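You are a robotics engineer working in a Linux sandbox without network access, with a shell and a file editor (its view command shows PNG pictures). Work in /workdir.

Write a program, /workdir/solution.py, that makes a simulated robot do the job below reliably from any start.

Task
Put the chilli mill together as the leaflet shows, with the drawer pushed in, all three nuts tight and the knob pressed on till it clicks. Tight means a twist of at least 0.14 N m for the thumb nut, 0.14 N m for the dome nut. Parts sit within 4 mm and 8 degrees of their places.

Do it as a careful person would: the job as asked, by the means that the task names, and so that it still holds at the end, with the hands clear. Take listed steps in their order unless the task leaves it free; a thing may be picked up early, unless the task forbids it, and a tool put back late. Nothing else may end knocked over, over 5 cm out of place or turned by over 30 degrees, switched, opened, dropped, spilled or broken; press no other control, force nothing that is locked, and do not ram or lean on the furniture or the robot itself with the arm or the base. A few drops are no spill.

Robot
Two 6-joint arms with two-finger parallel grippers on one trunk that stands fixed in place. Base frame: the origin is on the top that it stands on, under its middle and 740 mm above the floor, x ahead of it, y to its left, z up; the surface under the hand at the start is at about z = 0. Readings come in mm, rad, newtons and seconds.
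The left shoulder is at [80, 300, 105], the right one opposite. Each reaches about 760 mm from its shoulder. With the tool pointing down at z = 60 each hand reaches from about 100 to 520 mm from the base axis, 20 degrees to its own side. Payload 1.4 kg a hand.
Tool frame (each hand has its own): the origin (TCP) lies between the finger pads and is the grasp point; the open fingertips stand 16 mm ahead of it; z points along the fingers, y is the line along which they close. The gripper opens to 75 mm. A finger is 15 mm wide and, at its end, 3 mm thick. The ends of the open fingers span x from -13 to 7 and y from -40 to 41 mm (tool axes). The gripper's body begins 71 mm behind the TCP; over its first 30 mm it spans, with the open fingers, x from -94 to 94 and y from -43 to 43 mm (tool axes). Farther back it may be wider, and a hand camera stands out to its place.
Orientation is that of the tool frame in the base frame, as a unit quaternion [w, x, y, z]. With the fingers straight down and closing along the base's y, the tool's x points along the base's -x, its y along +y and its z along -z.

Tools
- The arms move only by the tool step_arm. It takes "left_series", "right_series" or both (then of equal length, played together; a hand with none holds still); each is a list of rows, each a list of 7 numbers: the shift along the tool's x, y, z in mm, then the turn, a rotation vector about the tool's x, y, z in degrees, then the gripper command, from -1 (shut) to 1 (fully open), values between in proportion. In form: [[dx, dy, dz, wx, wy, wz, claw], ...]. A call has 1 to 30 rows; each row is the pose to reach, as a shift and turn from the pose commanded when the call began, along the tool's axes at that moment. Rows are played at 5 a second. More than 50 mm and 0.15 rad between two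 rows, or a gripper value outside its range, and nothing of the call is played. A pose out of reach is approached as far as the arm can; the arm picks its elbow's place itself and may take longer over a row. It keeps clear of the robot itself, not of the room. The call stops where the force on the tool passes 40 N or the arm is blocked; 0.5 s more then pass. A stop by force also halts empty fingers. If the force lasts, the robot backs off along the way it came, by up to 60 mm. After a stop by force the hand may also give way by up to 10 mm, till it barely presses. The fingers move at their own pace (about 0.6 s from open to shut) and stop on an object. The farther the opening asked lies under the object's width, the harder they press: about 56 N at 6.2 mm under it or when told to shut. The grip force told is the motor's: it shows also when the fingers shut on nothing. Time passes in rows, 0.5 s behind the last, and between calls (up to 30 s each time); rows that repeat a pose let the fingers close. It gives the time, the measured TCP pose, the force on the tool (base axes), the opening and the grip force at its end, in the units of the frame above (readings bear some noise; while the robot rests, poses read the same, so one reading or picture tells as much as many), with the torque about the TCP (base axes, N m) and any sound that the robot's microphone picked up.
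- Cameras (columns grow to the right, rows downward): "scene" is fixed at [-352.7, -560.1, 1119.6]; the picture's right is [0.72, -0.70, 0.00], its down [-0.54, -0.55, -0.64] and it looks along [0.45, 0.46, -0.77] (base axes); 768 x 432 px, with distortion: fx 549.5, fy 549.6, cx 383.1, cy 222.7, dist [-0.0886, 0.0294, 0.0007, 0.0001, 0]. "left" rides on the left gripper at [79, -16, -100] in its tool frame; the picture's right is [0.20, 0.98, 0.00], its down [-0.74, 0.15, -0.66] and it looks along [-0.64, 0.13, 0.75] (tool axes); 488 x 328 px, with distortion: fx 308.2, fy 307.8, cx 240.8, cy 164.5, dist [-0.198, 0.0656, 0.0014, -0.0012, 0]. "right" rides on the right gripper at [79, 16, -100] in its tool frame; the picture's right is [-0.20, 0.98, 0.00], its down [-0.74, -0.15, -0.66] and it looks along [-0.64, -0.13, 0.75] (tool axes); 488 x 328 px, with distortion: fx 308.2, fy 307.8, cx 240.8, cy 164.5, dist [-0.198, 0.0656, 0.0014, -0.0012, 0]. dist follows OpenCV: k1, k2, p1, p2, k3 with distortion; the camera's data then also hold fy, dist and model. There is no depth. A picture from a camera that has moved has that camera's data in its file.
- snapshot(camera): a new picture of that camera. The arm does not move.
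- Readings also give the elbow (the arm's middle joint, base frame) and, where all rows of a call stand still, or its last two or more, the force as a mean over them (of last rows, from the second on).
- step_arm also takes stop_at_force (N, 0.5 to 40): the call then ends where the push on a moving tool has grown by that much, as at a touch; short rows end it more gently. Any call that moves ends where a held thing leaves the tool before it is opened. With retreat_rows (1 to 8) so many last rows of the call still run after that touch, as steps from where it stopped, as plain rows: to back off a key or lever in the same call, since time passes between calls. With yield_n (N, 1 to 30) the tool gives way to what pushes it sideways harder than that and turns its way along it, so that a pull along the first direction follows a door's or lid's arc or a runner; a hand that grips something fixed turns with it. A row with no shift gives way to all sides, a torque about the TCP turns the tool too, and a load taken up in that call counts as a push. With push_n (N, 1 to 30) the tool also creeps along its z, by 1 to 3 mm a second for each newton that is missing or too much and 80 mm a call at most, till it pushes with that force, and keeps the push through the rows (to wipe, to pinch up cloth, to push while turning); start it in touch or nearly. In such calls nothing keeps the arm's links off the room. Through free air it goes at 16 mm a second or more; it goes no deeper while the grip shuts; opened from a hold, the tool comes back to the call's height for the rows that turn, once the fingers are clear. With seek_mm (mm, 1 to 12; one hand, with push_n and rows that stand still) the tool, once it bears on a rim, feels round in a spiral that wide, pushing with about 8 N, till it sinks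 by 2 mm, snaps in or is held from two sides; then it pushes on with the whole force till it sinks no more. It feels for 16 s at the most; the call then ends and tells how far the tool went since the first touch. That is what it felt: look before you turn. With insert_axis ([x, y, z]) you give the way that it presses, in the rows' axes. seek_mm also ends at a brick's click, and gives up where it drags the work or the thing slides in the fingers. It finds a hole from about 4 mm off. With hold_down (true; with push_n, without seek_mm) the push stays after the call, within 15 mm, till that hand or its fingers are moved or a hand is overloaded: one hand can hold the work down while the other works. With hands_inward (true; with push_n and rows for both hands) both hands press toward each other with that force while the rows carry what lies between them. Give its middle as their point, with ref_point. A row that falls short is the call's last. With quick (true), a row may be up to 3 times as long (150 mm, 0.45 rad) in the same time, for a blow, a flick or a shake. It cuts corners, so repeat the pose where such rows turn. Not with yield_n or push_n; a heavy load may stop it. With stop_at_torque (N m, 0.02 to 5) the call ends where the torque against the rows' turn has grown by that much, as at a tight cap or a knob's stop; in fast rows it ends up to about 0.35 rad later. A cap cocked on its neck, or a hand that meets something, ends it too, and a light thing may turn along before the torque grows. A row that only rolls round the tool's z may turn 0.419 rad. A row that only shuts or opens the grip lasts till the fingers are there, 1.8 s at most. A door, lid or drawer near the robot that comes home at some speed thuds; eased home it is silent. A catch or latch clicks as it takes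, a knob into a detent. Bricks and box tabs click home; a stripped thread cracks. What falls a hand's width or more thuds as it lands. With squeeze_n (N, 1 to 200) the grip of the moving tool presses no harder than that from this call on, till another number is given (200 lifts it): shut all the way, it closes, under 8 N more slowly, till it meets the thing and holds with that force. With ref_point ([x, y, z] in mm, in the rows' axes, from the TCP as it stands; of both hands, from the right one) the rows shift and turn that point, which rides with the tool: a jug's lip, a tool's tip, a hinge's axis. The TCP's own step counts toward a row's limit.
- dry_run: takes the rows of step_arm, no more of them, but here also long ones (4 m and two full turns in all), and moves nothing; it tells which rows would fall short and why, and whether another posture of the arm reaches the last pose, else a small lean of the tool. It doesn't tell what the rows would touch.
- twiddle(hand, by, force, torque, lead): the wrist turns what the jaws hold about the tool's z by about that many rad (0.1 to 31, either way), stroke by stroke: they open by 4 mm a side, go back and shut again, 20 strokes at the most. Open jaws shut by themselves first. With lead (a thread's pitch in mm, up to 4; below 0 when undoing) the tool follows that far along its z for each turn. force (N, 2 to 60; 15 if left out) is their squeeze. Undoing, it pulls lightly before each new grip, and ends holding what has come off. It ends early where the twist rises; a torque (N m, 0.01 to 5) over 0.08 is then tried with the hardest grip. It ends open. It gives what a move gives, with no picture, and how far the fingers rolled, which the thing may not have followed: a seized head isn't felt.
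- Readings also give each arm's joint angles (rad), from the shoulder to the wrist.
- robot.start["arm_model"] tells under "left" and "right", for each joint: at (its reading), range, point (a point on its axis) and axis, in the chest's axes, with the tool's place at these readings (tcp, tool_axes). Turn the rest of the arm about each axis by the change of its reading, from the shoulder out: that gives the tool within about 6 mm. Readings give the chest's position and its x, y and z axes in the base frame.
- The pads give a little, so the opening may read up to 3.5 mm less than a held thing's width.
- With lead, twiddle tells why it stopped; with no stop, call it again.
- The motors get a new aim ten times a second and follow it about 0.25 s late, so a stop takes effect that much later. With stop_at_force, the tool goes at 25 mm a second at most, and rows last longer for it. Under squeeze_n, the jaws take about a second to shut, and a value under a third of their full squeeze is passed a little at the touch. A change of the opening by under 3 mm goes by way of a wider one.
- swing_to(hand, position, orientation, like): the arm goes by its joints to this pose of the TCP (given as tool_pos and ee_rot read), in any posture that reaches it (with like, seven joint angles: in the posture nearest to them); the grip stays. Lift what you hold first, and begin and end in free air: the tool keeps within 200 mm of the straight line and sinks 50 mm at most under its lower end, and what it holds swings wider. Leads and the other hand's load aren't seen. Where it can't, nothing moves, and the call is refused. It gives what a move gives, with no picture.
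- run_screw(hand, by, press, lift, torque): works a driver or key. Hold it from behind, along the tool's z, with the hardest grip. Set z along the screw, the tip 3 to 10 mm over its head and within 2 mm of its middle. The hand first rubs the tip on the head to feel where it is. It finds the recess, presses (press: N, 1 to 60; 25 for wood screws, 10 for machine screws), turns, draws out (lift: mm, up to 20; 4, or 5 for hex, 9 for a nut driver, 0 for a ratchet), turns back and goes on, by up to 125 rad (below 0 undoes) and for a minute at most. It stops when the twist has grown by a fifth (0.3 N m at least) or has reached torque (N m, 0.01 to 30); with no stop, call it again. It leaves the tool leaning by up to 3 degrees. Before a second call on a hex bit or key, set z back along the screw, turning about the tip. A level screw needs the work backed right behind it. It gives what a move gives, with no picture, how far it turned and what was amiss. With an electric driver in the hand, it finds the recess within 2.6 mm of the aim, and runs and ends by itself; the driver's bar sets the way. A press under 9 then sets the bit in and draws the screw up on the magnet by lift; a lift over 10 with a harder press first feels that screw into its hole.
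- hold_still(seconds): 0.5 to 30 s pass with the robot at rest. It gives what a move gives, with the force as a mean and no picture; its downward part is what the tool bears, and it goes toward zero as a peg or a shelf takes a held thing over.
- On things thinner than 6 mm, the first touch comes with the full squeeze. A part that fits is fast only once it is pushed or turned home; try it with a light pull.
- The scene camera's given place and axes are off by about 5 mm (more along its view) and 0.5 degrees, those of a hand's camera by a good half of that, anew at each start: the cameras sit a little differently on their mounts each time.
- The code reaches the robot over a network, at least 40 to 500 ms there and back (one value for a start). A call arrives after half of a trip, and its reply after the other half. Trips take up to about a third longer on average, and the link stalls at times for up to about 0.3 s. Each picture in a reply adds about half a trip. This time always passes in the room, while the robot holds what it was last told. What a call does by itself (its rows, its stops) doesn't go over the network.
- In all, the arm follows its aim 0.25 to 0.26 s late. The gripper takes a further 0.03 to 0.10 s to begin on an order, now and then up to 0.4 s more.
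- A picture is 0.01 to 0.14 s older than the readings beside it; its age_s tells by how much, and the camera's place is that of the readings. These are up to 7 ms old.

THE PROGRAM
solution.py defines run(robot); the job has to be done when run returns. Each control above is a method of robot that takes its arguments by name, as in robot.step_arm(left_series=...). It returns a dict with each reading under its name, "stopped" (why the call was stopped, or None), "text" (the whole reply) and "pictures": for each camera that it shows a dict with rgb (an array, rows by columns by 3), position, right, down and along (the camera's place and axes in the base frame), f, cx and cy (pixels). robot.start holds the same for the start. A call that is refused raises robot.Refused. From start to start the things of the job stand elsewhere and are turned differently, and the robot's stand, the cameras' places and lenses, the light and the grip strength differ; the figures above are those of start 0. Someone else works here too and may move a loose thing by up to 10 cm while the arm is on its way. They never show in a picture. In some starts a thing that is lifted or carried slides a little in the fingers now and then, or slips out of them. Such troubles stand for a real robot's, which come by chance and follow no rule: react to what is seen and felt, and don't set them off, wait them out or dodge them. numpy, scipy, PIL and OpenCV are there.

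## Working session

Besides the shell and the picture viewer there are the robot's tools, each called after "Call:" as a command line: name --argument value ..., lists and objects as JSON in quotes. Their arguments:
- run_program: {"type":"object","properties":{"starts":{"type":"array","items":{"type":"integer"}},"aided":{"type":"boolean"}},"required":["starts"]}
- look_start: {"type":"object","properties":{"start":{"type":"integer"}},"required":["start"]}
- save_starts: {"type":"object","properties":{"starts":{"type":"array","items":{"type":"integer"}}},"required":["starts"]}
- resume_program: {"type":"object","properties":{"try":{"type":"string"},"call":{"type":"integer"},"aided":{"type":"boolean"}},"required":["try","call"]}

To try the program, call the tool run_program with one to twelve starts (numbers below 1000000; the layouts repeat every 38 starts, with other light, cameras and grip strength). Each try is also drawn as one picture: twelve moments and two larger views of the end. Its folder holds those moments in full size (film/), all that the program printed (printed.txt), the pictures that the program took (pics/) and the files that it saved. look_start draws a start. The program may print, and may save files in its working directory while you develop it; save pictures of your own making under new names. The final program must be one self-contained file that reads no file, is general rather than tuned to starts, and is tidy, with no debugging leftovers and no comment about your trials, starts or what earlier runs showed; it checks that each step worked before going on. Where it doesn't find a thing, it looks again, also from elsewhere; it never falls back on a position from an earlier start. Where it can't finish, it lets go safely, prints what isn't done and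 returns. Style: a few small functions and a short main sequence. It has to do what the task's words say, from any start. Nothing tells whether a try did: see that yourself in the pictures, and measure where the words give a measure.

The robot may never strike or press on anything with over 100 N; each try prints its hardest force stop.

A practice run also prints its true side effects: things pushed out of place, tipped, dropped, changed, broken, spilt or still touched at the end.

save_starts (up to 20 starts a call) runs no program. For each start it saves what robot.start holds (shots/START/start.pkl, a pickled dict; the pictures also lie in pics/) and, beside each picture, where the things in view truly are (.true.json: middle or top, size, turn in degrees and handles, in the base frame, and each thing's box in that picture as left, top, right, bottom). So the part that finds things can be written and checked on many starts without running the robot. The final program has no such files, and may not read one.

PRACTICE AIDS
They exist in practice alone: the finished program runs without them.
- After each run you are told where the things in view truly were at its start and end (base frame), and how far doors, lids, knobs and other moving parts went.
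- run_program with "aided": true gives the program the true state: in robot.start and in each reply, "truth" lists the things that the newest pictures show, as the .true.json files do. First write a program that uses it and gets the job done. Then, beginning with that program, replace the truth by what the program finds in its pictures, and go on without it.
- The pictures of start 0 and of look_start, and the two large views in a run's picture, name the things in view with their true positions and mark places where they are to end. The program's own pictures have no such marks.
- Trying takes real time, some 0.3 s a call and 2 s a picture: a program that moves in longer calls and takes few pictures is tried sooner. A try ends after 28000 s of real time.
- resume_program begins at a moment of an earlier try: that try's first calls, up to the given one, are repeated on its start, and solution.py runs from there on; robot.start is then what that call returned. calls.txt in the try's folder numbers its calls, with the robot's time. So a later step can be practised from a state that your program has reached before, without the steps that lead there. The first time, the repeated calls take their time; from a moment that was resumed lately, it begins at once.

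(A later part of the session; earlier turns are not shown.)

```bash
cd /workdir/dev; cat src/60_find.py src/65_search.py src/70_handle.py
```

```text
# ---------------------------------------------------------------- finding

def balance(bench, arm, view):
    """Take the view's white from the board, or else from the camera's last picture of it."""
    x, y = np.meshgrid(np.arange(-150, 151, 20), np.arange(-370, 371, 20))
    points = apply(bench.board.pose, np.c_[x.ravel(), y.ravel(), np.full(x.size, BOARD_TOP)])
    points = points[view.unhidden(points, [bench.case, *view.cover, *view.near])]
    if len(points) > 30:
        arm.white = np.median(view.sample(view.smooth, view.pixels(points)[None])[0], 0)
    view.white = arm.white


def look(bench, arm):
    """A picture from the hand, its camera placed by the mill and, away from that, by the board."""
    view = arm.snapshot()
    if not arm.load and arm.opening > 25:
        arm.sight_fingers(view)
    view.near = bench.fixtures() + arm.twin.body() + arm.body()[:1]
    fixed = [bench.case, *(part for part in bench.fitted if part.kind not in (CRANK, KNOB))]
    if norm((arm.tool - bench.case.pose)[:2, 3]) > 130:
        fixed.append(bench.board)
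    arm.sight(view, fixed, without(bench.things(), *fixed))
    balance(bench, arm, view)
    return view


def travel(bench, arm, tool):
    make_room(bench, arm)
    stopped = arm.follow(bench.route(arm, arm.nearest(tool)))['stopped']
    if stopped:
        raise Trouble('the %s arm was stopped on its way' % arm.side)


def guesses_for(bench, part):
    """Poses that a resting part may have, with the play of their tilt: as believed, or leaning on the board's edge."""
    pose, foot = part.pose, part.pose[:3, 3]
    level = min((0, BOARD_TOP), key=lambda z: abs(z - foot[2]))
    upright = move(*foot[:2], (level + foot[2]) / 2, yaw=heading(pose))
    guesses = [(upright, 0.7) if lean(pose) < 3 and abs(level - foot[2]) < 5 else (pose, 3)]
    if lean(pose) < 40 and foot[2] < 16 and -6 < bench.off_board(foot) < 0.6 * part.kind.width:
        hinge = np.cross((0, 0, 1), unit(bench.off_board(foot + np.eye(3)) - bench.off_board(foot)))
        for angle in (0, 17, 30):
            leaning = twist([*part.middle, *angle * hinge]) @ move(yaw=heading(pose)) @ move(*-part.shape.middle)
            guesses.append((bench.resting(part.shape, leaning), 3.5))
    return guesses


def track(bench, view, part, sigma):
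    """Correct a resting part's pose from a picture; tell whether it was seen."""
    guesses, others, best = guesses_for(bench, part), without(bench.things(), part), 0.3
    for play, handicap in ((sigma, 0), (3 * sigma, 0.08)):
        for index, (guess, tilt) in enumerate(guesses):
            prior = spread(play, play, max(2, play / 2), tilt, tilt, min(1.5 * play, 12))
            pose, fit = fit_thing(view, Thing(part.shape, guess, part.kind), prior, others, guesses=int(2 + play / 4))
            if fit.support - handicap - 0.02 * bool(index) > best:
                best, part.pose = fit.support - handicap, pose
        if best > 0.45:
            break
    return best > 0.3


def close_look(bench, point, used=()):
    """A picture of a point from near by, if possible from another side than the views used so far."""
    azimuth, tilt = np.meshgrid(np.arange(0, 360, 20), (-15, 0, 15, 30))
    tools = move(*point, yaw=azimuth.ravel()) @ move(pitch=180 - tilt.ravel()) @ move(z=np.array([[-75], [-120]]))
    tools, obstacles, costs = tools.reshape(-1, 4, 4), bench.obstacles(), []
    for arm in bench.arms:
        joints, rays = arm.joints_for(tools), (tools @ arm.mount)[:, :3, 3] - point
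        cost = bench.posture_cost(arm, joints, OPEN, obstacles) + 0.5 * abs(joints - arm.read).max(1) + norm(rays, axis=1) / 40
        solid = [thing for thing in obstacles if thing.distance(point) > 3]
        cost += np.minimum(bench.crowding(point + np.linspace(0.15, 0.8, 8)[:, None] * rays[:, None], 4, 10, solid), 10)
        cost += sum(6 * np.maximum(unit(rays) @ unit(view.pose[:3, 3] - point) - 0.5, 0) for view in used)
        costs.append(cost + 4 * abs(unit(rays)[:, 2] - 0.7) + BLOCKED * bool(arm.load))
    side, best = cheapest(np.array(costs))
    if costs[side][best] >= BLOCKED:
        raise Trouble('a place cannot be looked at')
    arm = bench.arms[side]
    arm.set_opening(OPEN)
    travel(bench, arm, tools[best])
    return look(bench, arm)


def make_room(bench, arm):
    """Take the other arm out of this one's way."""
    other = arm.twin
    if other in bench.near_arms() and not other.load and abs(other.read - other.parked)[:4].max() > 0.2:
        other.follow(bench.route(other, other.parked), rest=0)


# ---------------------------------------------------------------- searching

def find_mill(bench):
    """Place the case and its board by the scene camera, with the arms swung aside if they hide it."""
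    def fit_at(pivot):
        for play in (45, 6):
            edges = view.edges([Thing(CASE, pivot), Thing(BOARD, pivot @ BOARD_UNDER_CASE)])
            fit = fit_edges(view, edges, pivot, spread(play, play, 0.1, 0.02, 0.02, 1.5), guesses=1 + play // 40)
            pivot = pivot @ twist(fit.twist)
        return pivot, fit

    for swivel in (0, 0.7, -0.5, 1.3):
        for arm in bench.arms:
            arm.follow(arm.line(move(z=max(200 - arm.tool[2, 3], 0)) @ arm.tool, 150))
            arm.follow(np.r_[swivel * np.sign(arm.base[1]), arm.read[1:]])
        view = View(bench.robot.snapshot(camera='scene')['pictures']['scene'])
        view.near = bench.fixtures() + [thing for arm in bench.arms for thing in arm.body()]
        pose, fit = max((fit_at(move(x, y, BOARD_TOP)) for x in (240, 380) for y in range(-600, 601, 100)),
                        key=lambda option: option[1].evidence)
        if fit.support > 0.5 and fit.length > 700:
            bench.case, bench.board = Thing(CASE, pose), Thing(BOARD, pose @ BOARD_UNDER_CASE)
            return
    raise Trouble('the mill is not found')


def outlooks(bench, arm, reaches):
    """Postures above all that may stand on the board, with the hand as steep as the wrist allows."""
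    wrists = [(0, 0)] + [(s * yaw, s * roll) for s in (1, -1) for yaw in (0, -0.45) for roll in (0.7, 1.3, 1.85)]
    joints = np.array([straight + (swivel, 0, 0, 0, *wrist) for swivel in np.arange(-1.75, 1.8, 0.35) for wrist in wrists
                       for straight in arm.nearest(move(*arm.base) @ move(np.array(reaches), 0, 180, pitch=180))])
    return joints[bench.posture_cost(arm, joints, OPEN, bench.obstacles() + [Thing(UNSEEN, bench.board.pose)]) < 5]


def clearness(bench, arm, joints, spots):
    """How well, from 0 to 1, the hand's camera shows spots from each of these postures."""
    cameras = arm.tool_at(joints) @ arm.mount
    local = apply(inv(cameras), spots)
    x, y, z = np.moveaxis(local, -1, 0)
    eyes, distance = cameras[:, None, :3, 3], norm(local, axis=-1)
    clear = (abs(x) < 0.8 * z) & (abs(y) < 0.5 * z) & (distance < 560)
    cover = np.concatenate([apply(inv(arm.mount) @ t.pose, t.shape.faces) for t in hand_cover(np.eye(4), OPEN)])
    clear[clear] = ~hidden(local[clear], cover)
    for share in (0.06, 0.12, 0.2, 0.3):
        clear[clear] = bench.case.distance((spots + share * (eyes - spots))[clear]) > 0
    steepness = (eyes - spots)[..., 2] / distance
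    return clear * np.interp(distance, (380, 560), (1, 0)) * np.interp(steepness, (0.35, 0.6), (0, 1))


def sweep(bench, reaches):
    """Pictures from one outlook after another, each chosen to show the most of what is still unseen."""
    spots = table_grid(bench, 25).reshape(-1, 3)
    on_case = spots[:, 2] > CASE_TOP
    want = 1 / (1 + np.maximum(bench.off_board(spots), 0) / 100)
    want += sum(8 * np.exp(-norm((spots - part.middle)[:, :2], axis=1) / 70) for part in bench.lost)
    want *= np.min([thing.distance(spots) for thing in bench.fixtures()], 0) > 0
    want /= want.sum()
    options = [(arm, outlooks(bench, arm, reaches)) for arm in bench.near_arms()]
    options = [(arm, *option) for arm, joints in options for option in zip(joints, clearness(bench, arm, joints, spots))]

    def gain(arm, joints, shows):
        worth = shows @ want * (1 if arm.error.any() else 0.3) + 0.5 * shows[on_case].mean() * (not arm.error.any())
        return worth / (1 + 0.25 * abs(joints - arm.read).max())

    while options:
        gains = [gain(*option) for option in options]
        if max(gains) < 0.008:
            return
        arm, joints, shows = options.pop(np.argmax(gains))
        with suppress(Trouble):
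            make_room(bench, arm)
            arm.set_opening(OPEN)
            arm.follow(bench.route(arm, joints), rest=1)
            want *= 1 - 0.9 * shows
            yield look(bench, arm)


def table_grid(bench, pitch):
    """Points just over the surfaces on which parts may lie."""
    x, y = np.meshgrid(np.arange(-290, 182, pitch), np.arange(-480, 481, pitch))
    points = apply(bench.board.pose, np.stack([x, y, 0 * x], -1))
    points[..., 2] = bench.level(points) + 9
    return points


def oddness(bench, view, grid):
    """From 0 to 1, how full of unexplained edges a picture is at points of the grid; NaN where they are hidden."""
    contrast = np.sqrt(sum(view.gradients[:2]))
    edgy = np.clip(contrast - 0.7 - 2 * np.median(contrast), 0, 1)
    known = np.zeros(edgy.shape, np.uint8)
    for middle, extent in view.edges([bench.board, *bench.things(), *view.cover]):
        cv2.polylines(known, [np.int32(view.pixels(middle + np.outer((-0.6, 0.6), extent)).round())], False, 1, 7)
    points = grid.reshape(-1, 3)
    seen = view.unhidden(points, bench.obstacles() + view.cover + view.near) & (norm(points - view.pose[:3, 3], axis=1) < 620)
    seen = cv2.erode(np.float32(seen.reshape(grid.shape[:2])), np.ones((3, 3)))
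    odd = view.sample(cv2.GaussianBlur(edgy * (1 - known), (0, 0), 1.5), view.pixels(grid))
    share = cv2.GaussianBlur(seen, (0, 0), 2.2)
    return np.where(share > 0.6, cv2.GaussianBlur(odd * seen, (0, 0), 2.2), np.nan)


@cache
def rests(kind):
    """The tilts in which a part can lie, upright first; a small one may also lean on something."""
    tilt, turn = np.meshgrid(np.arange(0, 181, 3), np.arange(0, 360 / kind.symmetry, 15))
    poses, points = move(pitch=tilt) @ move(yaw=turn), kind.shape.points[::3]
    height = (poses[..., 2, :3] @ (points.mean(0) - points).T).max(-1)
    stable = (height <= minimum_filter(height, (5, 9), mode=('wrap', 'nearest'))) & (tilt > 0) & ((tilt < 180) | (turn == 0))
    return [move(), *poses[stable], *(move(pitch=angle) for angle in (30, 55, 125) if kind.shape.radius < 26)]


def likeness(view, kind, points):
    """From 0 to 1, how well the pixels that show each of the points match a kind's colour."""
    play = (0.12, 0.18, 0.6) + abs(np.array(kind.tint)) * (0.3, 0.25, 0.1)
    return np.exp(-np.square((view.tints(points) - kind.tint) / play).sum(1))


def rough_fits(bench, view, spot, kind, tipped):
    """A quick fit near a spot for each way in which a part may lie."""
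    shape, ray, play = kind.shape, view.pose[:3, 3] - spot, 0.45 * kind.shape.radius
    for tilt in rests(kind)[:None if tipped else 1]:
        for yaw in np.arange(0, 360 / (kind.symmetry if abs(tilt[2, 2]) > 0.999 else 1), 18 if shape.radius > 40 else 30):
            part = Thing(shape, bench.resting(shape, move(*spot, yaw=yaw) @ tilt @ move(*-shape.middle)), kind)
            part.pose = move(*ray[:2] * (part.middle - spot)[2] / ray[2]) @ part.pose
            pivot, edges = move(*part.middle), view.edges([part])
            stride = len(edges) // 70 + 1
            fit = fit_edges(view, edges[::stride] * [[1], [stride]], pivot, spread(play, play, 2, 4, 4, 7), guesses=1)
            part.pose = bench.resting(shape, pivot @ twist(fit.twist) @ inv(pivot) @ part.pose)
            yield part, fit


def match(bench, view, spot, kind, tipped):
    """The part of a kind that best explains a spot by its edges and its colour, with its fit."""
    options = sorted(rough_fits(bench, view, spot, kind, tipped), key=lambda option: -option[1].evidence)[:3 + 2 * tipped]
    for index, (part, fit) in enumerate(options):
        if fit.support > 0.24:
            part.pose, fit = max((fit_thing(view, Thing(kind.shape, guess, kind), spread(4, 4, 3, 5, 5, 5), bench.things(), guesses=1)
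                                  for guess, _ in guesses_for(bench, part)), key=lambda option: option[1].support)
        points = apply(part.pose, kind.shape.points[::3])
        seen = view.unhidden(points, bench.things() + view.cover + view.near)
        fit.support = min(fit.support, fit.weakest + 0.2)
        fit.support *= min(1, 0.5 + 1.7 * likeness(view, kind, points[seen]).mean()) if seen.any() else 0
        fit.support -= 0.03 * (lean(part.pose) > 20)
        fit.share = seen.mean()
        options[index] = part, fit
    return max(options, key=lambda option: option[1].evidence)


def identify(bench, view, spot, tipped):
    """The missing part that best explains a spot, and how sure that is."""
    x, y = np.meshgrid(*[np.arange(-18, 19, 3)] * 2)
    patch = spot + np.c_[x.ravel(), y.ravel(), 0 * x.ravel()]
    options = [match(bench, view, spot, kind, tipped) for kind in bench.missing() if (likeness(view, kind, patch) > 0.4).mean() > 0.06]
    part, fit = max(options, key=lambda option: option[1].evidence, default=(None, None))
    if not part or any(other.distance(part.middle) < 4 and other.shape.radius >= part.shape.radius for other in bench.loose):
        return None, 0
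    mistakes = sum(other.kind is part.kind and norm((other.middle - part.middle)[:2]) < 12 for other in bench.mistakes)
    return part, fit.support * min(1, 0.15 + 1.2 * fit.share) - 0.04 * mistakes


def recognise(bench, view, bare, close_to=None):
    """Add the missing parts that a picture shows, and mark in bare where it shows none. Give the odd spots that are left."""
    grid, tried = table_grid(bench, 4), []
    for part in bench.loose:
        if view.unhidden(apply(part.pose, part.shape.points[::5]), view.cover + [bench.case]).mean() > 0.7:
            track(bench, view, part, 4)
    while True:
        odd = oddness(bench, view, grid)
        bare |= odd < 0.02
        odd = np.nan_to_num(odd) * ~bare
        peaks = (odd > 0.1) & (odd >= maximum_filter(odd, 13))
        for spot in [*grid[peaks][np.argsort(-odd[peaks])], *[close_to] * (close_to is not None)]:
            if all(norm(spot - other) > 20 for other in tried):
                tried.append(spot)
                close = close_to is not None and norm(spot - close_to) < 60
                part, sureness = identify(bench, view, spot, close)
                if sureness > (0.46 if close else 0.55):
                    bench.loose = [other for other in bench.loose if part.distance(other.middle) > 2] + [part]
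                    break
        else:
            return list(grid[peaks])


def search(bench, done):
    """Look for the missing parts till done: where they were lost, all over the table, then closely at what is doubtful."""
    def examine(point, looks):
        used = []
        with suppress(Trouble):
            while len(used) < looks and not done():
                used.append(close_look(bench, point, used))
                recognise(bench, used[-1], bare, point)

    for reaches in ((210, 290, 380), (250, 330, 420)):
        bare, doubts = np.zeros(table_grid(bench, 4).shape[:2], bool), []
        for part in bench.lost:
            examine(part.middle * (1, 1, 0) + (0, 0, bench.level(part.middle) + 9), 1)
        for view in sweep(bench, reaches) if not done() else ():
            doubts += [(view, spot) for spot in recognise(bench, view, bare)]
            if done():
                break
        doubts = [(view, spot) for view, spot in doubts if not bare.ravel()[norm(table_grid(bench, 4) - spot, axis=2).argmin()]
                  and all(part.distance(spot) > 12 for part in bench.things())]
        seen = []
        for _, spot in sorted(doubts, key=lambda doubt: -identify(bench, *doubt, True)[1]) if not done() else ():
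            if len(seen) < 8 and all(norm(spot - other) > 45 for other in seen) and all(part.distance(spot) > 12 for part in bench.loose):
                seen.append(spot)
                examine(spot, 2 if len(seen) < 4 else 1)
        bench.lost = [part for part in bench.lost if part.kind in bench.missing()]
        if done():
            return [spot for _, spot in doubts]
    return []


def survey(bench):
    """Find the mill, its parts, and what else stands beside the board."""
    find_mill(bench)
    for spot in search(bench, lambda: not bench.missing()):
        if bench.off_board(spot) > 25 and all(part.distance(spot) > 50 for part in bench.loose):
            bench.clutter.append(Thing(CLUTTER, move(*spot[:2])))


def locate(bench, kind):
    """The loose parts of a kind, looked for anew if none is known."""
    def known():
        return [part for part in bench.loose if part.kind is kind]

    if not known():
        search(bench, known)
    if not known():
        raise Trouble('the %s is not found' % kind.name)
    return known()
# ---------------------------------------------------------------- handling

def regard_load(bench, arm):
    """Check that the load is still held, and correct the grip from a new picture."""
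    load = arm.load
    if abs(arm.opening + 1 - load.kind.width) > 5:
        raise Trouble('the %s is not in the fingers' % load.kind.name)
    view, others = look(bench, arm), without(bench.things(), load)
    pad = arm.tool @ move(z=PAD)
    down = unit(-pad[2, :3] * (1, 0, 1))
    slips = [(1.5, 0, move())] + [(5, 0.1 + slide / 600 + abs(swing) / 900, move(*slide * down, pitch=swing))
                                  for swing in (0, 20, -20, 45, -45) for slide in (0, 10, 20, 30)]
    best = 0.25
    for play, handicap, slip in slips:
        prior = spread(play, 0.4, play, 0.5, 1.5 * play, 0.5)
        prior[3:, 3:] += 9 * np.outer(load.pose[2, :3] @ pad[:3, :3], load.pose[2, :3] @ pad[:3, :3])
        pose, fit = fit_thing(view, Thing(load.shape, pad @ slip @ inv(pad) @ load.pose, load.kind), prior, others, pad)
        if fit.support - handicap > best and fit.length > 60:
            best, arm.grip = fit.support - handicap, inv(arm.tool) @ pose
        if best > 0.42:
            break
    load.pose = arm.tool @ arm.grip


def check_grip(bench, carry):
    """Make sure that the load sits in the fingers about as planned."""
    arm = carry.arm
    regard_load(bench, arm)
    slip = untwist(move(z=-PAD) @ arm.grip @ carry.tool @ move(z=PAD))
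    if norm(slip[:3]) > 7 or norm(slip[3:]) > 16:
        raise Trouble('the %s has slid in the fingers' % arm.load.kind.name)


def approach(bench, part, carry):
    """Bring the open hand before a part; tell whether that lies as it was planned for."""
    arm, expected = carry.arm, part.pose
    openings = np.minimum(part.kind.width + np.array([26, 20, 16, 12]), OPEN)
    joints, obstacles = arm.joints_for(carry.pick(part))[None], without(bench.obstacles(), part)
    arm.set_opening(min(openings, key=lambda opening: bench.posture_cost(arm, joints, opening, obstacles)[0] - opening / 20))
    part.failed.append((carry, 6, 25))
    travel(bench, arm, move(z=12) @ carry.pick(part) @ move(z=-38))
    if not track(bench, look(bench, arm), part, 5):
        bench.forget(part)
        return False
    change = untwist(inv(expected) @ part.pose)
    if norm(change[:3]) > 12 or norm(change[3:]) > 15:
        part.failed.clear()
    return bool(part.failed)


def lift(bench, arm):
    arm.follow(arm.line(bench.way_out(arm.load)[-1] @ inv(arm.load.pose) @ arm.tool, 70))


def take(bench, part, carry):
    arm = carry.arm
    for _ in range(3):
        arm.settle(arm.line(carry.pick(part), 70), 1.5)
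        track(bench, look(bench, arm), part, 2)
        off = untwist(inv(carry.pick(part)) @ arm.tool)
        if norm(off[:3]) < 2.2:
            break
    arm.set_opening(0, squeeze_n=200)
    arm.load, arm.grip = part, inv(carry.tool @ twist(off * (1, 0, 1, 0, 1, 0)))
    lift(bench, arm)
    check_grip(bench, carry)


def align(bench, arm, pose, within):
    """Bring the load to a pose in the air, by sight."""
    for _ in range(4):
        arm.settle(arm.line(pose @ inv(arm.grip), 60), 0.8 * within)
        regard_load(bench, arm)
        miss = norm((arm.load.pose - pose)[:3, 3] * (1, 1, 0.4))
        if miss < within + 0.4:
            return
    if miss > within + 2.5:
        raise Trouble('the %s cannot be lined up' % arm.load.kind.name)


def steer(arm, poses, **options):
    """Take the load through poses, whatever it touches."""
    return arm.follow(arm.nearest(poses @ inv(arm.grip), arm.grip[:3, 3]), **options)


def let_go(bench, arm):
    """Open the hand and draw it back along the line that leaves the most room."""
    arm.load = None
    arm.set_opening(arm.opening + 15)
    tool, obstacles = arm.tool, bench.obstacles() + arm.twin.body()
    back, up = -tool[:3, 2], np.array([0, 0, 1])
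    level = unit((back - 0.3 * tool[:3, 0]) * (1, 1, 0))

    def cost(path):
        points, radii, room = arm.balls(path, arm.opening)
        on_the_way = np.minimum(bench.crowding(points, radii, room, obstacles), 30).mean()
        return on_the_way + 0.1 * min(bench.crowding(points[-1], radii, room + 16, obstacles), 300) + len(path) / 10

    paths = [arm.line(move(*length * unit(way)) @ tool, 70) for length in (40, 70)
             for way in (back + 0.15 * up, back + up, up, back + level, level + 0.3 * up)]
    arm.follow(min(paths, key=cost), rest=1)


def set_down(bench, arm, pose):
    """Put the load on the board, and see how it comes to rest."""
    part = arm.load
    travel(bench, arm, move(z=25) @ pose @ inv(arm.grip))
    regard_load(bench, arm)
    align(bench, arm, move(z=6) @ pose, 2)
    steer(arm, move(z=np.array([4, 2, 0, -1, -1.5])) @ pose)
    let_go(bench, arm)
    part.failed.clear()
    if not track(bench, look(bench, arm), part, 4):
        bench.forget(part)


def put_by(bench, arm):
    """Set the load down wherever the grip that the hand has allows."""
    part = arm.load
    poses = np.array([held for held, _ in stopovers(bench, part, (0, 0.8 * part.kind.tipping, 90))])
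    costs = bench.posture_cost(arm, arm.joints_for(poses @ inv(arm.grip)), OPEN, without(bench.obstacles(), part))
    set_down(bench, arm, poses[np.argmin(costs + lean(poses) / 3 + norm((poses - part.pose)[:, :3, 3], axis=1) / 100)])


def choose(bench, parts, way, aside=False):
    """The part and the carry that cost the least, among those that the robot allows."""
    for _ in range(30):
        part, carry = min(((part, plan(bench, part, way, aside)) for part in parts), key=lambda option: option[1].cost)
        if carry.cost >= BLOCKED:
            break
        make_room(bench, carry.arm)
        ends = way @ inv(way[0]) @ carry.goal if carry.final else carry.goal[None]
        if all(map(carry.arm.allows, (carry.pick(part), *ends @ carry.tool))):
            return part, carry
        part.failed.append((carry, BLOCKED, 9))
    raise Trouble('no grip on the %s leads to its place' % parts[0].kind.name)


def fetch(bench, kind, way):
    """Pick up a part with a grip that suits its goal, gripping it anew on the way if need be."""
    for _ in range(7):
        part, carry = choose(bench, locate(bench, kind), way)
        if approach(bench, part, carry):
            take(bench, part, carry)
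            if carry.final:
                return carry
            set_down(bench, carry.arm, carry.goal)
    raise Trouble('the %s cannot be picked up' % kind.name)


def recover(bench):
    """After a mishap, get both hands empty and clear."""
    for arm in bench.arms:
        part = arm.load
        if part in bench.loose and abs(arm.opening + 1 - part.kind.width) < 5:
            with suppress(Trouble):
                lift(bench, arm)
                put_by(bench, arm)
        if arm.load in bench.loose:
            bench.forget(arm.load)
        if arm.load or bench.crowding(*arm.balls(arm.read, arm.opening), bench.things()) >= BLOCKED:
            let_go(bench, arm)
```

```bash
cd /workdir/dev; cat src/80_fit.py src/90_main.py
```

```text
# ---------------------------------------------------------------- fitting

@dataclass
class Gate:
    """A height over its seat at which a part may catch, and how it is wobbled to get past."""
    height: float
    radius: float = 0
    tilt: float = 0
    turn: float = 0
    depth: float = 6        # how far it can go on below


@dataclass
class Seat:
    """Where a kind of part belongs in the case's frame, and what lies on its way there."""
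    kind: Kind
    place: tuple
    gates: tuple = ()
    proud: float = 0        # how high it rests before it is screwed or pressed home
    hover: float = 5


def wobble(gate, above, vigour, skid):
    """Poses over the seat that come down on a gate and circle there, low side first, making up for the skid."""
    fall = np.arange(above, 2, -3)[1:]
    row = np.arange(-len(fall), 30)
    angle = row * np.pi / (5 if gate.tilt else 3)
    radius = gate.radius * np.interp(row, (2, 6, 20, 28), (0, 0.6, 1, 0)) * vigour
    tilt = gate.tilt * np.interp(row, (2, 5, 18, 27), (0, 1, 1, 0))
    x, y = np.outer(skid, np.interp(row, (0, 4, 22, 29), (0, -3, -3.5, 0))) + radius * [np.cos(angle), np.sin(angle)]
    z = np.r_[fall, np.interp(range(30), (0, 4, 22, 29), (1, -3.5, -4, -gate.depth - 3))]
    return move(x, y, gate.height + z, -tilt * np.sin(angle), tilt * np.cos(angle),
                gate.turn * radius / gate.radius * np.sin(row * np.pi / 7))


def work_down(bench, arm, goal, seat):
    """Lower the load onto its seat through one gate after the other."""
    def height():
        return (inv(goal) @ arm.load.pose)[2, 3]

    for gate in seat.gates:
        first = gate is seat.gates[0]
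        if not gate.radius:
            align(bench, arm, goal @ move(z=gate.height + 6), 2)
            continue
        for attempt in range(7):
            if height() < gate.height - 2.5:
                break
            if attempt == 6:
                raise Trouble('the %s does not go down' % seat.kind.name)
            if attempt or first or height() > gate.height + 12:
                align(bench, arm, goal @ move(z=gate.height + (seat.hover if first else 4)), 1)
            skid = (arm.skid(arm.load.pose[:3, 3]) @ goal[:3, :3])[:2]
            steer(arm, goal @ wobble(gate, height() - gate.height, 1 + 0.2 * attempt, skid))
            regard_load(bench, arm)


def bring(bench, seat, goal):
    """Fetch a part and lower it onto its seat; the hand still holds it."""
    rise = seat.gates[0].height + seat.hover + 6
    carry = fetch(bench, seat.kind, lifted(goal, rise))
    travel(bench, carry.arm, carry.goal @ move(z=rise + 14) @ inv(carry.arm.grip))
    check_grip(bench, carry)
    work_down(bench, carry.arm, carry.goal, seat)
    return carry


def on_seat(part, seat):
    off = untwist(inv(seat) @ part.pose)
    return norm(off[:3]) < 3.5 and norm(off[3:5]) < 6


def confirm(bench, part, seat, views=()):
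    """Count a loose part as fitted if one of two pictures shows it at the pose of its seat."""
    part.pose, views = seat, list(views)
    for index in range(2):
        views += [close_look(bench, part.middle, views)] if index == len(views) else []
        pose, part.pose = part.pose, seat
        if not track(bench, views[index], part, 2):
            part.pose = pose
        elif on_seat(part, seat):
            bench.loose.remove(part)
            bench.fitted.append(part)
            part.pose = part.pose if part.kind is CRANK else seat
            return part
    if part.pose is seat:
        bench.forget(part)
    raise Trouble('the %s is not on its seat' % part.kind.name)


def release(bench, carry, proud=0):
    """Let go of a part on its seat, and check that it stays there."""
    part = carry.arm.load
    let_go(bench, carry.arm)
    return confirm(bench, part, carry.goal @ move(z=proud), [look(bench, carry.arm)])


def retrace(bench, seat, goal):
    """Look for a part that was lost over its seat, where it may lie or hang on a gate; give it if it is seated."""
    for part in list(bench.lost):
        if part.kind is seat.kind and norm((part.pose - goal)[:2, 3]) < 30:
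            view = close_look(bench, Thing(part.shape, goal).middle)
            heights = goal[2, 3] + np.array([0, seat.proud, *(gate.height for gate in seat.gates)])
            pose, fit = max((fit_thing(view, Thing(part.shape, guess, part.kind), spread(2, 2, 2, 3, 3, 8), bench.things())
                             for guess in move(*goal[:2, 3], heights, yaw=heading(part.pose))), key=lambda option: option[1].support)
            if fit.support > 0.42:
                part.pose = pose
                bench.lost.remove(part)
                bench.loose.append(part)
                turn = heading(pose) - wrap(heading(pose) - heading(goal), 360 / part.kind.symmetry)
                place = move(*goal[:2, 3], np.clip(pose[2, 3], goal[2, 3], goal[2, 3] + seat.proud), yaw=turn)
                if on_seat(part, place):
                    return confirm(bench, part, place, [view])


def fit_part(bench, seat):
    goal = bench.case.pose @ move(*seat.place)
    return retrace(bench, seat, goal) or release(bench, bring(bench, seat, goal), seat.proud)


def clear_lane(bench):
    """Set aside what stands in the drawer's way."""
    lane = Thing(DRAWER_LANE, bench.case.pose)
    for part in list(bench.loose):
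        if part.kind is not DRAWER and lane.distance(apply(part.pose, part.shape.points)).min() < 0:
            _, carry = choose(bench, [part], lifted(bench.case.pose @ move(z=170)), aside=True)
            if not approach(bench, part, carry):
                raise Trouble("the %s is in the drawer's way" % part.kind.name)
            take(bench, part, carry)
            set_down(bench, carry.arm, carry.goal)


def slide_in(bench, arm, home):
    """Set the drawer's rear end on the ledge, put one corner into the case and then the other."""
    rear = move(65)
    mouth = home @ move(-25)
    for side in (-1, 1, -1, 1):
        row = np.arange(30)
        x = np.interp(row, (0, 3, 9, 17, 22, 29), (-14, -12, -1, 3, 10, 28))
        y = np.interp(row, (9, 16, 20, 26), (-6, 4, 4, 0)) * side
        z = np.interp(row, (0, 4, 20, 29), (4, -2.5, -2, 0.5))
        yaw = np.interp(row, (15, 22), (-11, 0)) * side + np.interp(row, (19, 22, 29), (0, 2.5, 0)) * (-1) ** row
        poses = mouth @ move(x, y, z, yaw=yaw) @ move(pitch=np.interp(row, (16, 24), (3, 0))) @ inv(rear)
        align(bench, arm, poses[0], 1.5)
        steer(arm, poses)
        regard_load(bench, arm)
        if (inv(mouth) @ arm.load.pose @ rear)[0, 3] > 15:
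            return
    raise Trouble('the drawer does not go in')


def push_home(bench, drawer, home):
    """Push the drawer in by its pull with shut fingers."""
    start, end = (pose @ move(-66) for pose in (drawer.pose @ move(-3), home @ move(8)))
    tools, own = grips(PULL)
    side, *grip = cheapest(bench.stance_costs(PULL, [end, start, move(z=30) @ start], without(bench.obstacles(), drawer), own))
    arm, tool = bench.arms[side], tools[tuple(grip)]
    arm.set_opening(0)
    travel(bench, arm, move(z=30) @ start @ tool)
    look(bench, arm)
    arm.settle(arm.line(start @ tool))
    arm.follow(arm.line(end @ move(4) @ tool, 25))
    arm.follow(arm.line(move(z=10) @ end @ move(-20) @ tool))


def fit_drawer(bench, seat):
    home = bench.case.pose @ move(*seat.place)
    drawer = locate(bench, DRAWER)[0]
    if norm((inv(home) @ drawer.pose)[:3, 3] - (-35, 0, 0)) > 45 or abs((drawer.pose - home)[2, 3]) > 7:
        clear_lane(bench)
        carry = fetch(bench, DRAWER, home @ move([-64, -103, -103], [0, 18, -18], [0, 5, 5], yaw=[0, -11, 11]))
        arm, drawer = carry.arm, carry.arm.load
        travel(bench, arm, home @ move(-104, 0, 20) @ inv(arm.grip))
        check_grip(bench, carry)
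        slide_in(bench, arm, home)
        let_go(bench, arm)
        track(bench, look(bench, arm), drawer, 3)
    push_home(bench, drawer, home)
    drawer.pose = home
    if not track(bench, close_look(bench, apply(home, np.array([[-45, 0, 22]]))[0]), drawer, 3):
        bench.forget(drawer)
        raise Trouble('the drawer is not seen in the case')
    if (inv(home) @ drawer.pose)[0, 3] < -2.5:
        raise Trouble('the drawer is not pushed in')
    drawer.pose = home
    bench.loose.remove(drawer)
    bench.fitted.append(drawer)


def best_stroke(bench, kind, pose, obstacles):
    """The arm and the tool poses, in the nut's frame, of the longest clockwise turn that there is room for."""
    tools, own = grips(kind)
    costs = bench.stance_costs(kind, [pose] * 3, obstacles, 1.5 * own) + BLOCKED * np.array([bool(arm.load) for arm in bench.arms])[:, None, None, None]
    worst = np.maximum.accumulate([np.roll(costs, steps, 1) for steps in range(19)])
    steps, side, *grip = cheapest(worst + 80 / (np.arange(19) + 0.01)[:, None, None, None, None])
    if worst[(steps, side, *grip)] >= BLOCKED or steps < 3:
        raise Trouble('there is no room to turn the %s' % kind.name)
    return bench.arms[side], move(yaw=-np.linspace(0, 10 * steps, steps // 2 + 2)) @ tools[tuple(grip)]


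def stroke(arm, turn, width):
    """Open, swing back, grip lightly and turn along these joint rows."""
    back = turn[np.argmin(norm(turn - arm.read, axis=1))::-1]
    aims = arm.ahead(np.concatenate([[arm.read], back, [turn[0]] * 4, turn[1:]]))
    claws = np.where(np.arange(len(aims)) < len(back) + 3, 2 * (width + 9) / OPEN - 1, -1)
    return arm.command(aims, claws, squeeze_n=14, quick=True)


def nut_height(bench, arm, nut, goal):
    """How far over its seat a new picture shows the nut."""
    bench.fitted.remove(nut)
    view = look(bench, arm)
    pose, fit = fit_thing(view, nut, spread(1, 1, 1.5, 0.5, 0.5, 1), bench.things())
    bench.fitted.append(nut)
    if fit.support > 0.3:
        nut.pose = goal @ move(z=(inv(goal) @ pose)[2, 3])
    return (inv(goal) @ nut.pose)[2, 3]


def screw_down(bench, nut, goal):
    """Run a nut down in light, quick strokes, then tighten it till two slow ones in a row meet the torque."""
    arm, tools = best_stroke(bench, nut.kind, goal, without(bench.obstacles(), nut))
    height, width = (inv(goal) @ nut.pose)[2, 3], nut.kind.width
    arm.set_opening(width + 14)
    travel(bench, arm, goal @ move(z=height + 15) @ tools[0] @ move(z=-25))
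    look(bench, arm)
    arm.settle(arm.line(goal @ move(z=height) @ tools[0]))
    for count in range(60):
        reply = stroke(arm, arm.nearest(goal @ move(z=height - 0.3) @ tools), width)
        if count % 2 or height < 2.5 or reply['stopped']:
            height = nut_height(bench, arm, nut, goal)
        if height < 1.2 or abs(arm.opening + 1 - width) > 5:
            break
    angles = np.arange(2, min((len(tools) - 2) * 20, 110), 3.0)
    tight = 0
    for _ in range(16):
        pose = goal @ move(z=max(height - 0.3, 0))
        turn = arm.nearest(pose @ tools)
        arm.set_opening(width + 10)
        arm.follow(turn[np.argmin(norm(turn - arm.read, axis=1))::-1])
        height = nut_height(bench, arm, nut, goal)
        arm.settle(arm.line(pose @ tools[0]))
        arm.set_opening(0, squeeze_n=200)
        if abs(arm.opening + 1 - width) > 5:
            break
        reply = arm.follow(arm.nearest(pose @ move(yaw=-angles) @ tools[0]), stop_at_torque=0.25)
        tight = tight + 1 if reply['stopped'] and abs(arm.opening + 1 - width) < 5 else 0
        if tight == 2:
            break
    let_go(bench, arm)
    if tight < 2 or nut_height(bench, arm, nut, goal) > 2.5:
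        raise Trouble('the %s does not get tight' % nut.kind.name)


def fitted_at(bench, seat):
    """The part on a seat, fitted now if it is not there yet."""
    place = bench.case.pose @ move(*seat.place)
    there = [part for part in bench.fitted if part.kind is seat.kind and norm((part.pose - place)[:3, 3]) < 15]
    return there[0] if there else fit_part(bench, seat)


def fit_thumb_nut(bench, seat):
    screw_down(bench, fitted_at(bench, seat), bench.case.pose @ move(*seat.place))


def crank_pin(bench):
    """The crank, and the pose of its pin's foot."""
    crank = next(part for part in bench.fitted if part.kind is CRANK)
    return crank, move(*bench.case.pose[:2, 3], crank.pose[2, 3], yaw=heading(crank.pose)) @ move(y=-78.1)


def fit_dome_nut(bench, seat):
    """The spindle turns freely, so the right hand holds the crank while the left one screws."""
    nut, goal = fitted_at(bench, seat), bench.case.pose @ move(*seat.place)
    (crank, pin), (tools, own), holder = crank_pin(bench), grips(CRANK_PIN), bench.arms[1]
    turning = [Thing(HAND, goal @ move(z=20, yaw=yaw) @ move(pitch=150)) for yaw in (-20, -90)]
    costs = bench.stance_costs(CRANK_PIN, lifted(pin), without(bench.obstacles(), crank) + turning, own)[1]
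    if costs.min() >= BLOCKED:
        raise Trouble('the crank cannot be held')
    tool = tools[cheapest(costs)]
    holder.set_opening(30)
    travel(bench, holder, move(z=15) @ pin @ tool @ move(z=-30))
    track(bench, look(bench, holder), crank, 4)
    holder.settle(holder.line(crank_pin(bench)[1] @ tool))
    holder.set_opening(0, squeeze_n=200)
    holder.load, holder.grip = crank, inv(holder.tool) @ crank.pose
    if abs(holder.opening + 1 - CRANK_PIN.width) > 4:
        raise Trouble('the crank cannot be held')
    screw_down(bench, nut, goal)
    let_go(bench, holder)
    track(bench, look(bench, holder), crank, 4)


def press(arm, force):
    """Press the load straight down with a force, then ease off."""
    here = arm.read
    strain = arm.strain(here, arm.load.pose[:3, 3], (0, 0, -force))
    shares = np.array([0.3, 0.6, 0.8, 1, 1, 1, 0.5, 0])[:, None]
    return arm.command(here + shares * strain + arm.lead(here, shares * np.clip(strain / 0.01, -1, 1)))


def turn_crank(bench, arm):
    """Turn the crank by the knob in the hand till it points as in the leaflet."""
    crank, axis = crank_pin(bench)[0], bench.case.pose
    for _ in range(4):
        x, y = (inv(axis) @ arm.load.pose)[:2, 3]
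        angle = np.degrees(np.arctan2(x, -y))
        crank.pose = axis @ move(z=(crank.pose - axis)[2, 3], yaw=angle)
        if abs(angle) < 3:
            return
        arc = axis @ move(yaw=-np.linspace(0, angle, int(abs(angle) / 1.5) + 3)) @ inv(axis) @ arm.load.pose
        steer(arm, frame(np.broadcast_to(arm.load.pose[:3, :3], (len(arc), 3, 3)), arc[:, :3, 3]))
        regard_load(bench, arm)
    raise Trouble('the crank does not turn')


def fit_knob(bench, seat):
    """Press the knob on till it is heard to snap, or is seen to be home after a firm press."""
    goal = crank_pin(bench)[1] @ move(z=5.4)
    if retrace(bench, seat, goal):
        return
    carry = bring(bench, seat, goal)
    arm = carry.arm
    for force in (6, 12, 18, 24, 30):
        snapped = press(arm, force).get('heard') in ('snap', 'click')
        regard_load(bench, arm)
        if (arm.load.pose - carry.goal)[2, 3] < (3 if snapped else 1.5 if force > 12 else -np.inf):
            turn_crank(bench, arm)
            carry.goal = frame(carry.goal[:3, :3], (crank_pin(bench)[1] @ move(z=5.4))[:3, 3])
            return release(bench, carry)
    raise Trouble('the knob does not click')


# ---------------------------------------------------------------- the job

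STEPS = (
    (fit_drawer, Seat(DRAWER, (-30, 0, 21.5))),
    (fit_part, Seat(SPINDLE, (0, 0, 66), (Gate(6.3, 2.5, 6),), hover=12)),
    (fit_part, Seat(RING, (0, 0, 72.3), (Gate(116), Gate(7.2, 2.5, 6, depth=7)))),
    (fit_part, Seat(HOPPER, (0, 0, 79.8), (Gate(109), Gate(18.5, 4.5, depth=19)))),
    (fit_thumb_nut, Seat(NUT, (0, 66, 84.3), (Gate(13.7, 3.5),), proud=7)),
    (fit_thumb_nut, Seat(NUT, (0, -66, 84.3), (Gate(13.7, 3.5),), proud=7)),
    (fit_part, Seat(LID, (0, 0, 132.4), (Gate(55.5, 2, depth=18), Gate(33, 3, depth=20), Gate(5.5, 3, 2, depth=5)))),
    (fit_part, Seat(SPACER, (0, 0, 153.3), (Gate(34.6, 2, depth=18), Gate(12.3, 3, depth=13)))),
    (fit_part, Seat(CRANK, (0, 0, 164.3), (Gate(23.6, 3, depth=10), Gate(11.1, 2.5, 2, 12, 11)))),
    (fit_dome_nut, Seat(DOME, (0, 0, 177), (Gate(10.9, 3.5),), proud=6)),
    (fit_knob, Seat(KNOB, (0, -78.1, 169.7), (Gate(20.5, 3.5, depth=12),))),
)


def attempt(bench, step, *arguments):
    """Try a step and tell whether it worked; if not, get ready for a new try."""
    try:
        step(bench, *arguments)
        return True
    except Trouble as trouble:
        print(trouble)
        with suppress(Trouble):
            recover(bench)
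        return False


def inspect(bench, done):
    """After a mishap, check the part fitted last if it is one that can fall off."""
    if bench.fitted and (bench.fitted[-1].kind is SPINDLE or len(bench.fitted) > done):
        bench.loose.append(bench.fitted.pop())
        confirm(bench, bench.loose[-1], bench.loose[-1].pose)


def assemble(bench):
    """Work through the steps, going back if a fitted part has fallen off; tell how many are done."""
    done, mishaps = 0, [0] * len(STEPS)
    while done < len(STEPS) and max(mishaps) < 8:
        if attempt(bench, *STEPS[done]):
            done += 1
        else:
            mishaps[done] += 1
            attempt(bench, inspect, done)
            done = min(done, len(bench.fitted))
    return done


def run(robot):
    bench, done = Bench(robot), 0
    if attempt(bench, survey) or attempt(bench, survey):
        done = assemble(bench)
        for arm in bench.arms:
            attempt(bench, make_room, arm)
    left = [seat.kind.name for _, seat in STEPS[done:]]
    print('not done: ' + ', '.join(left) if left else 'the mill is put together')
```

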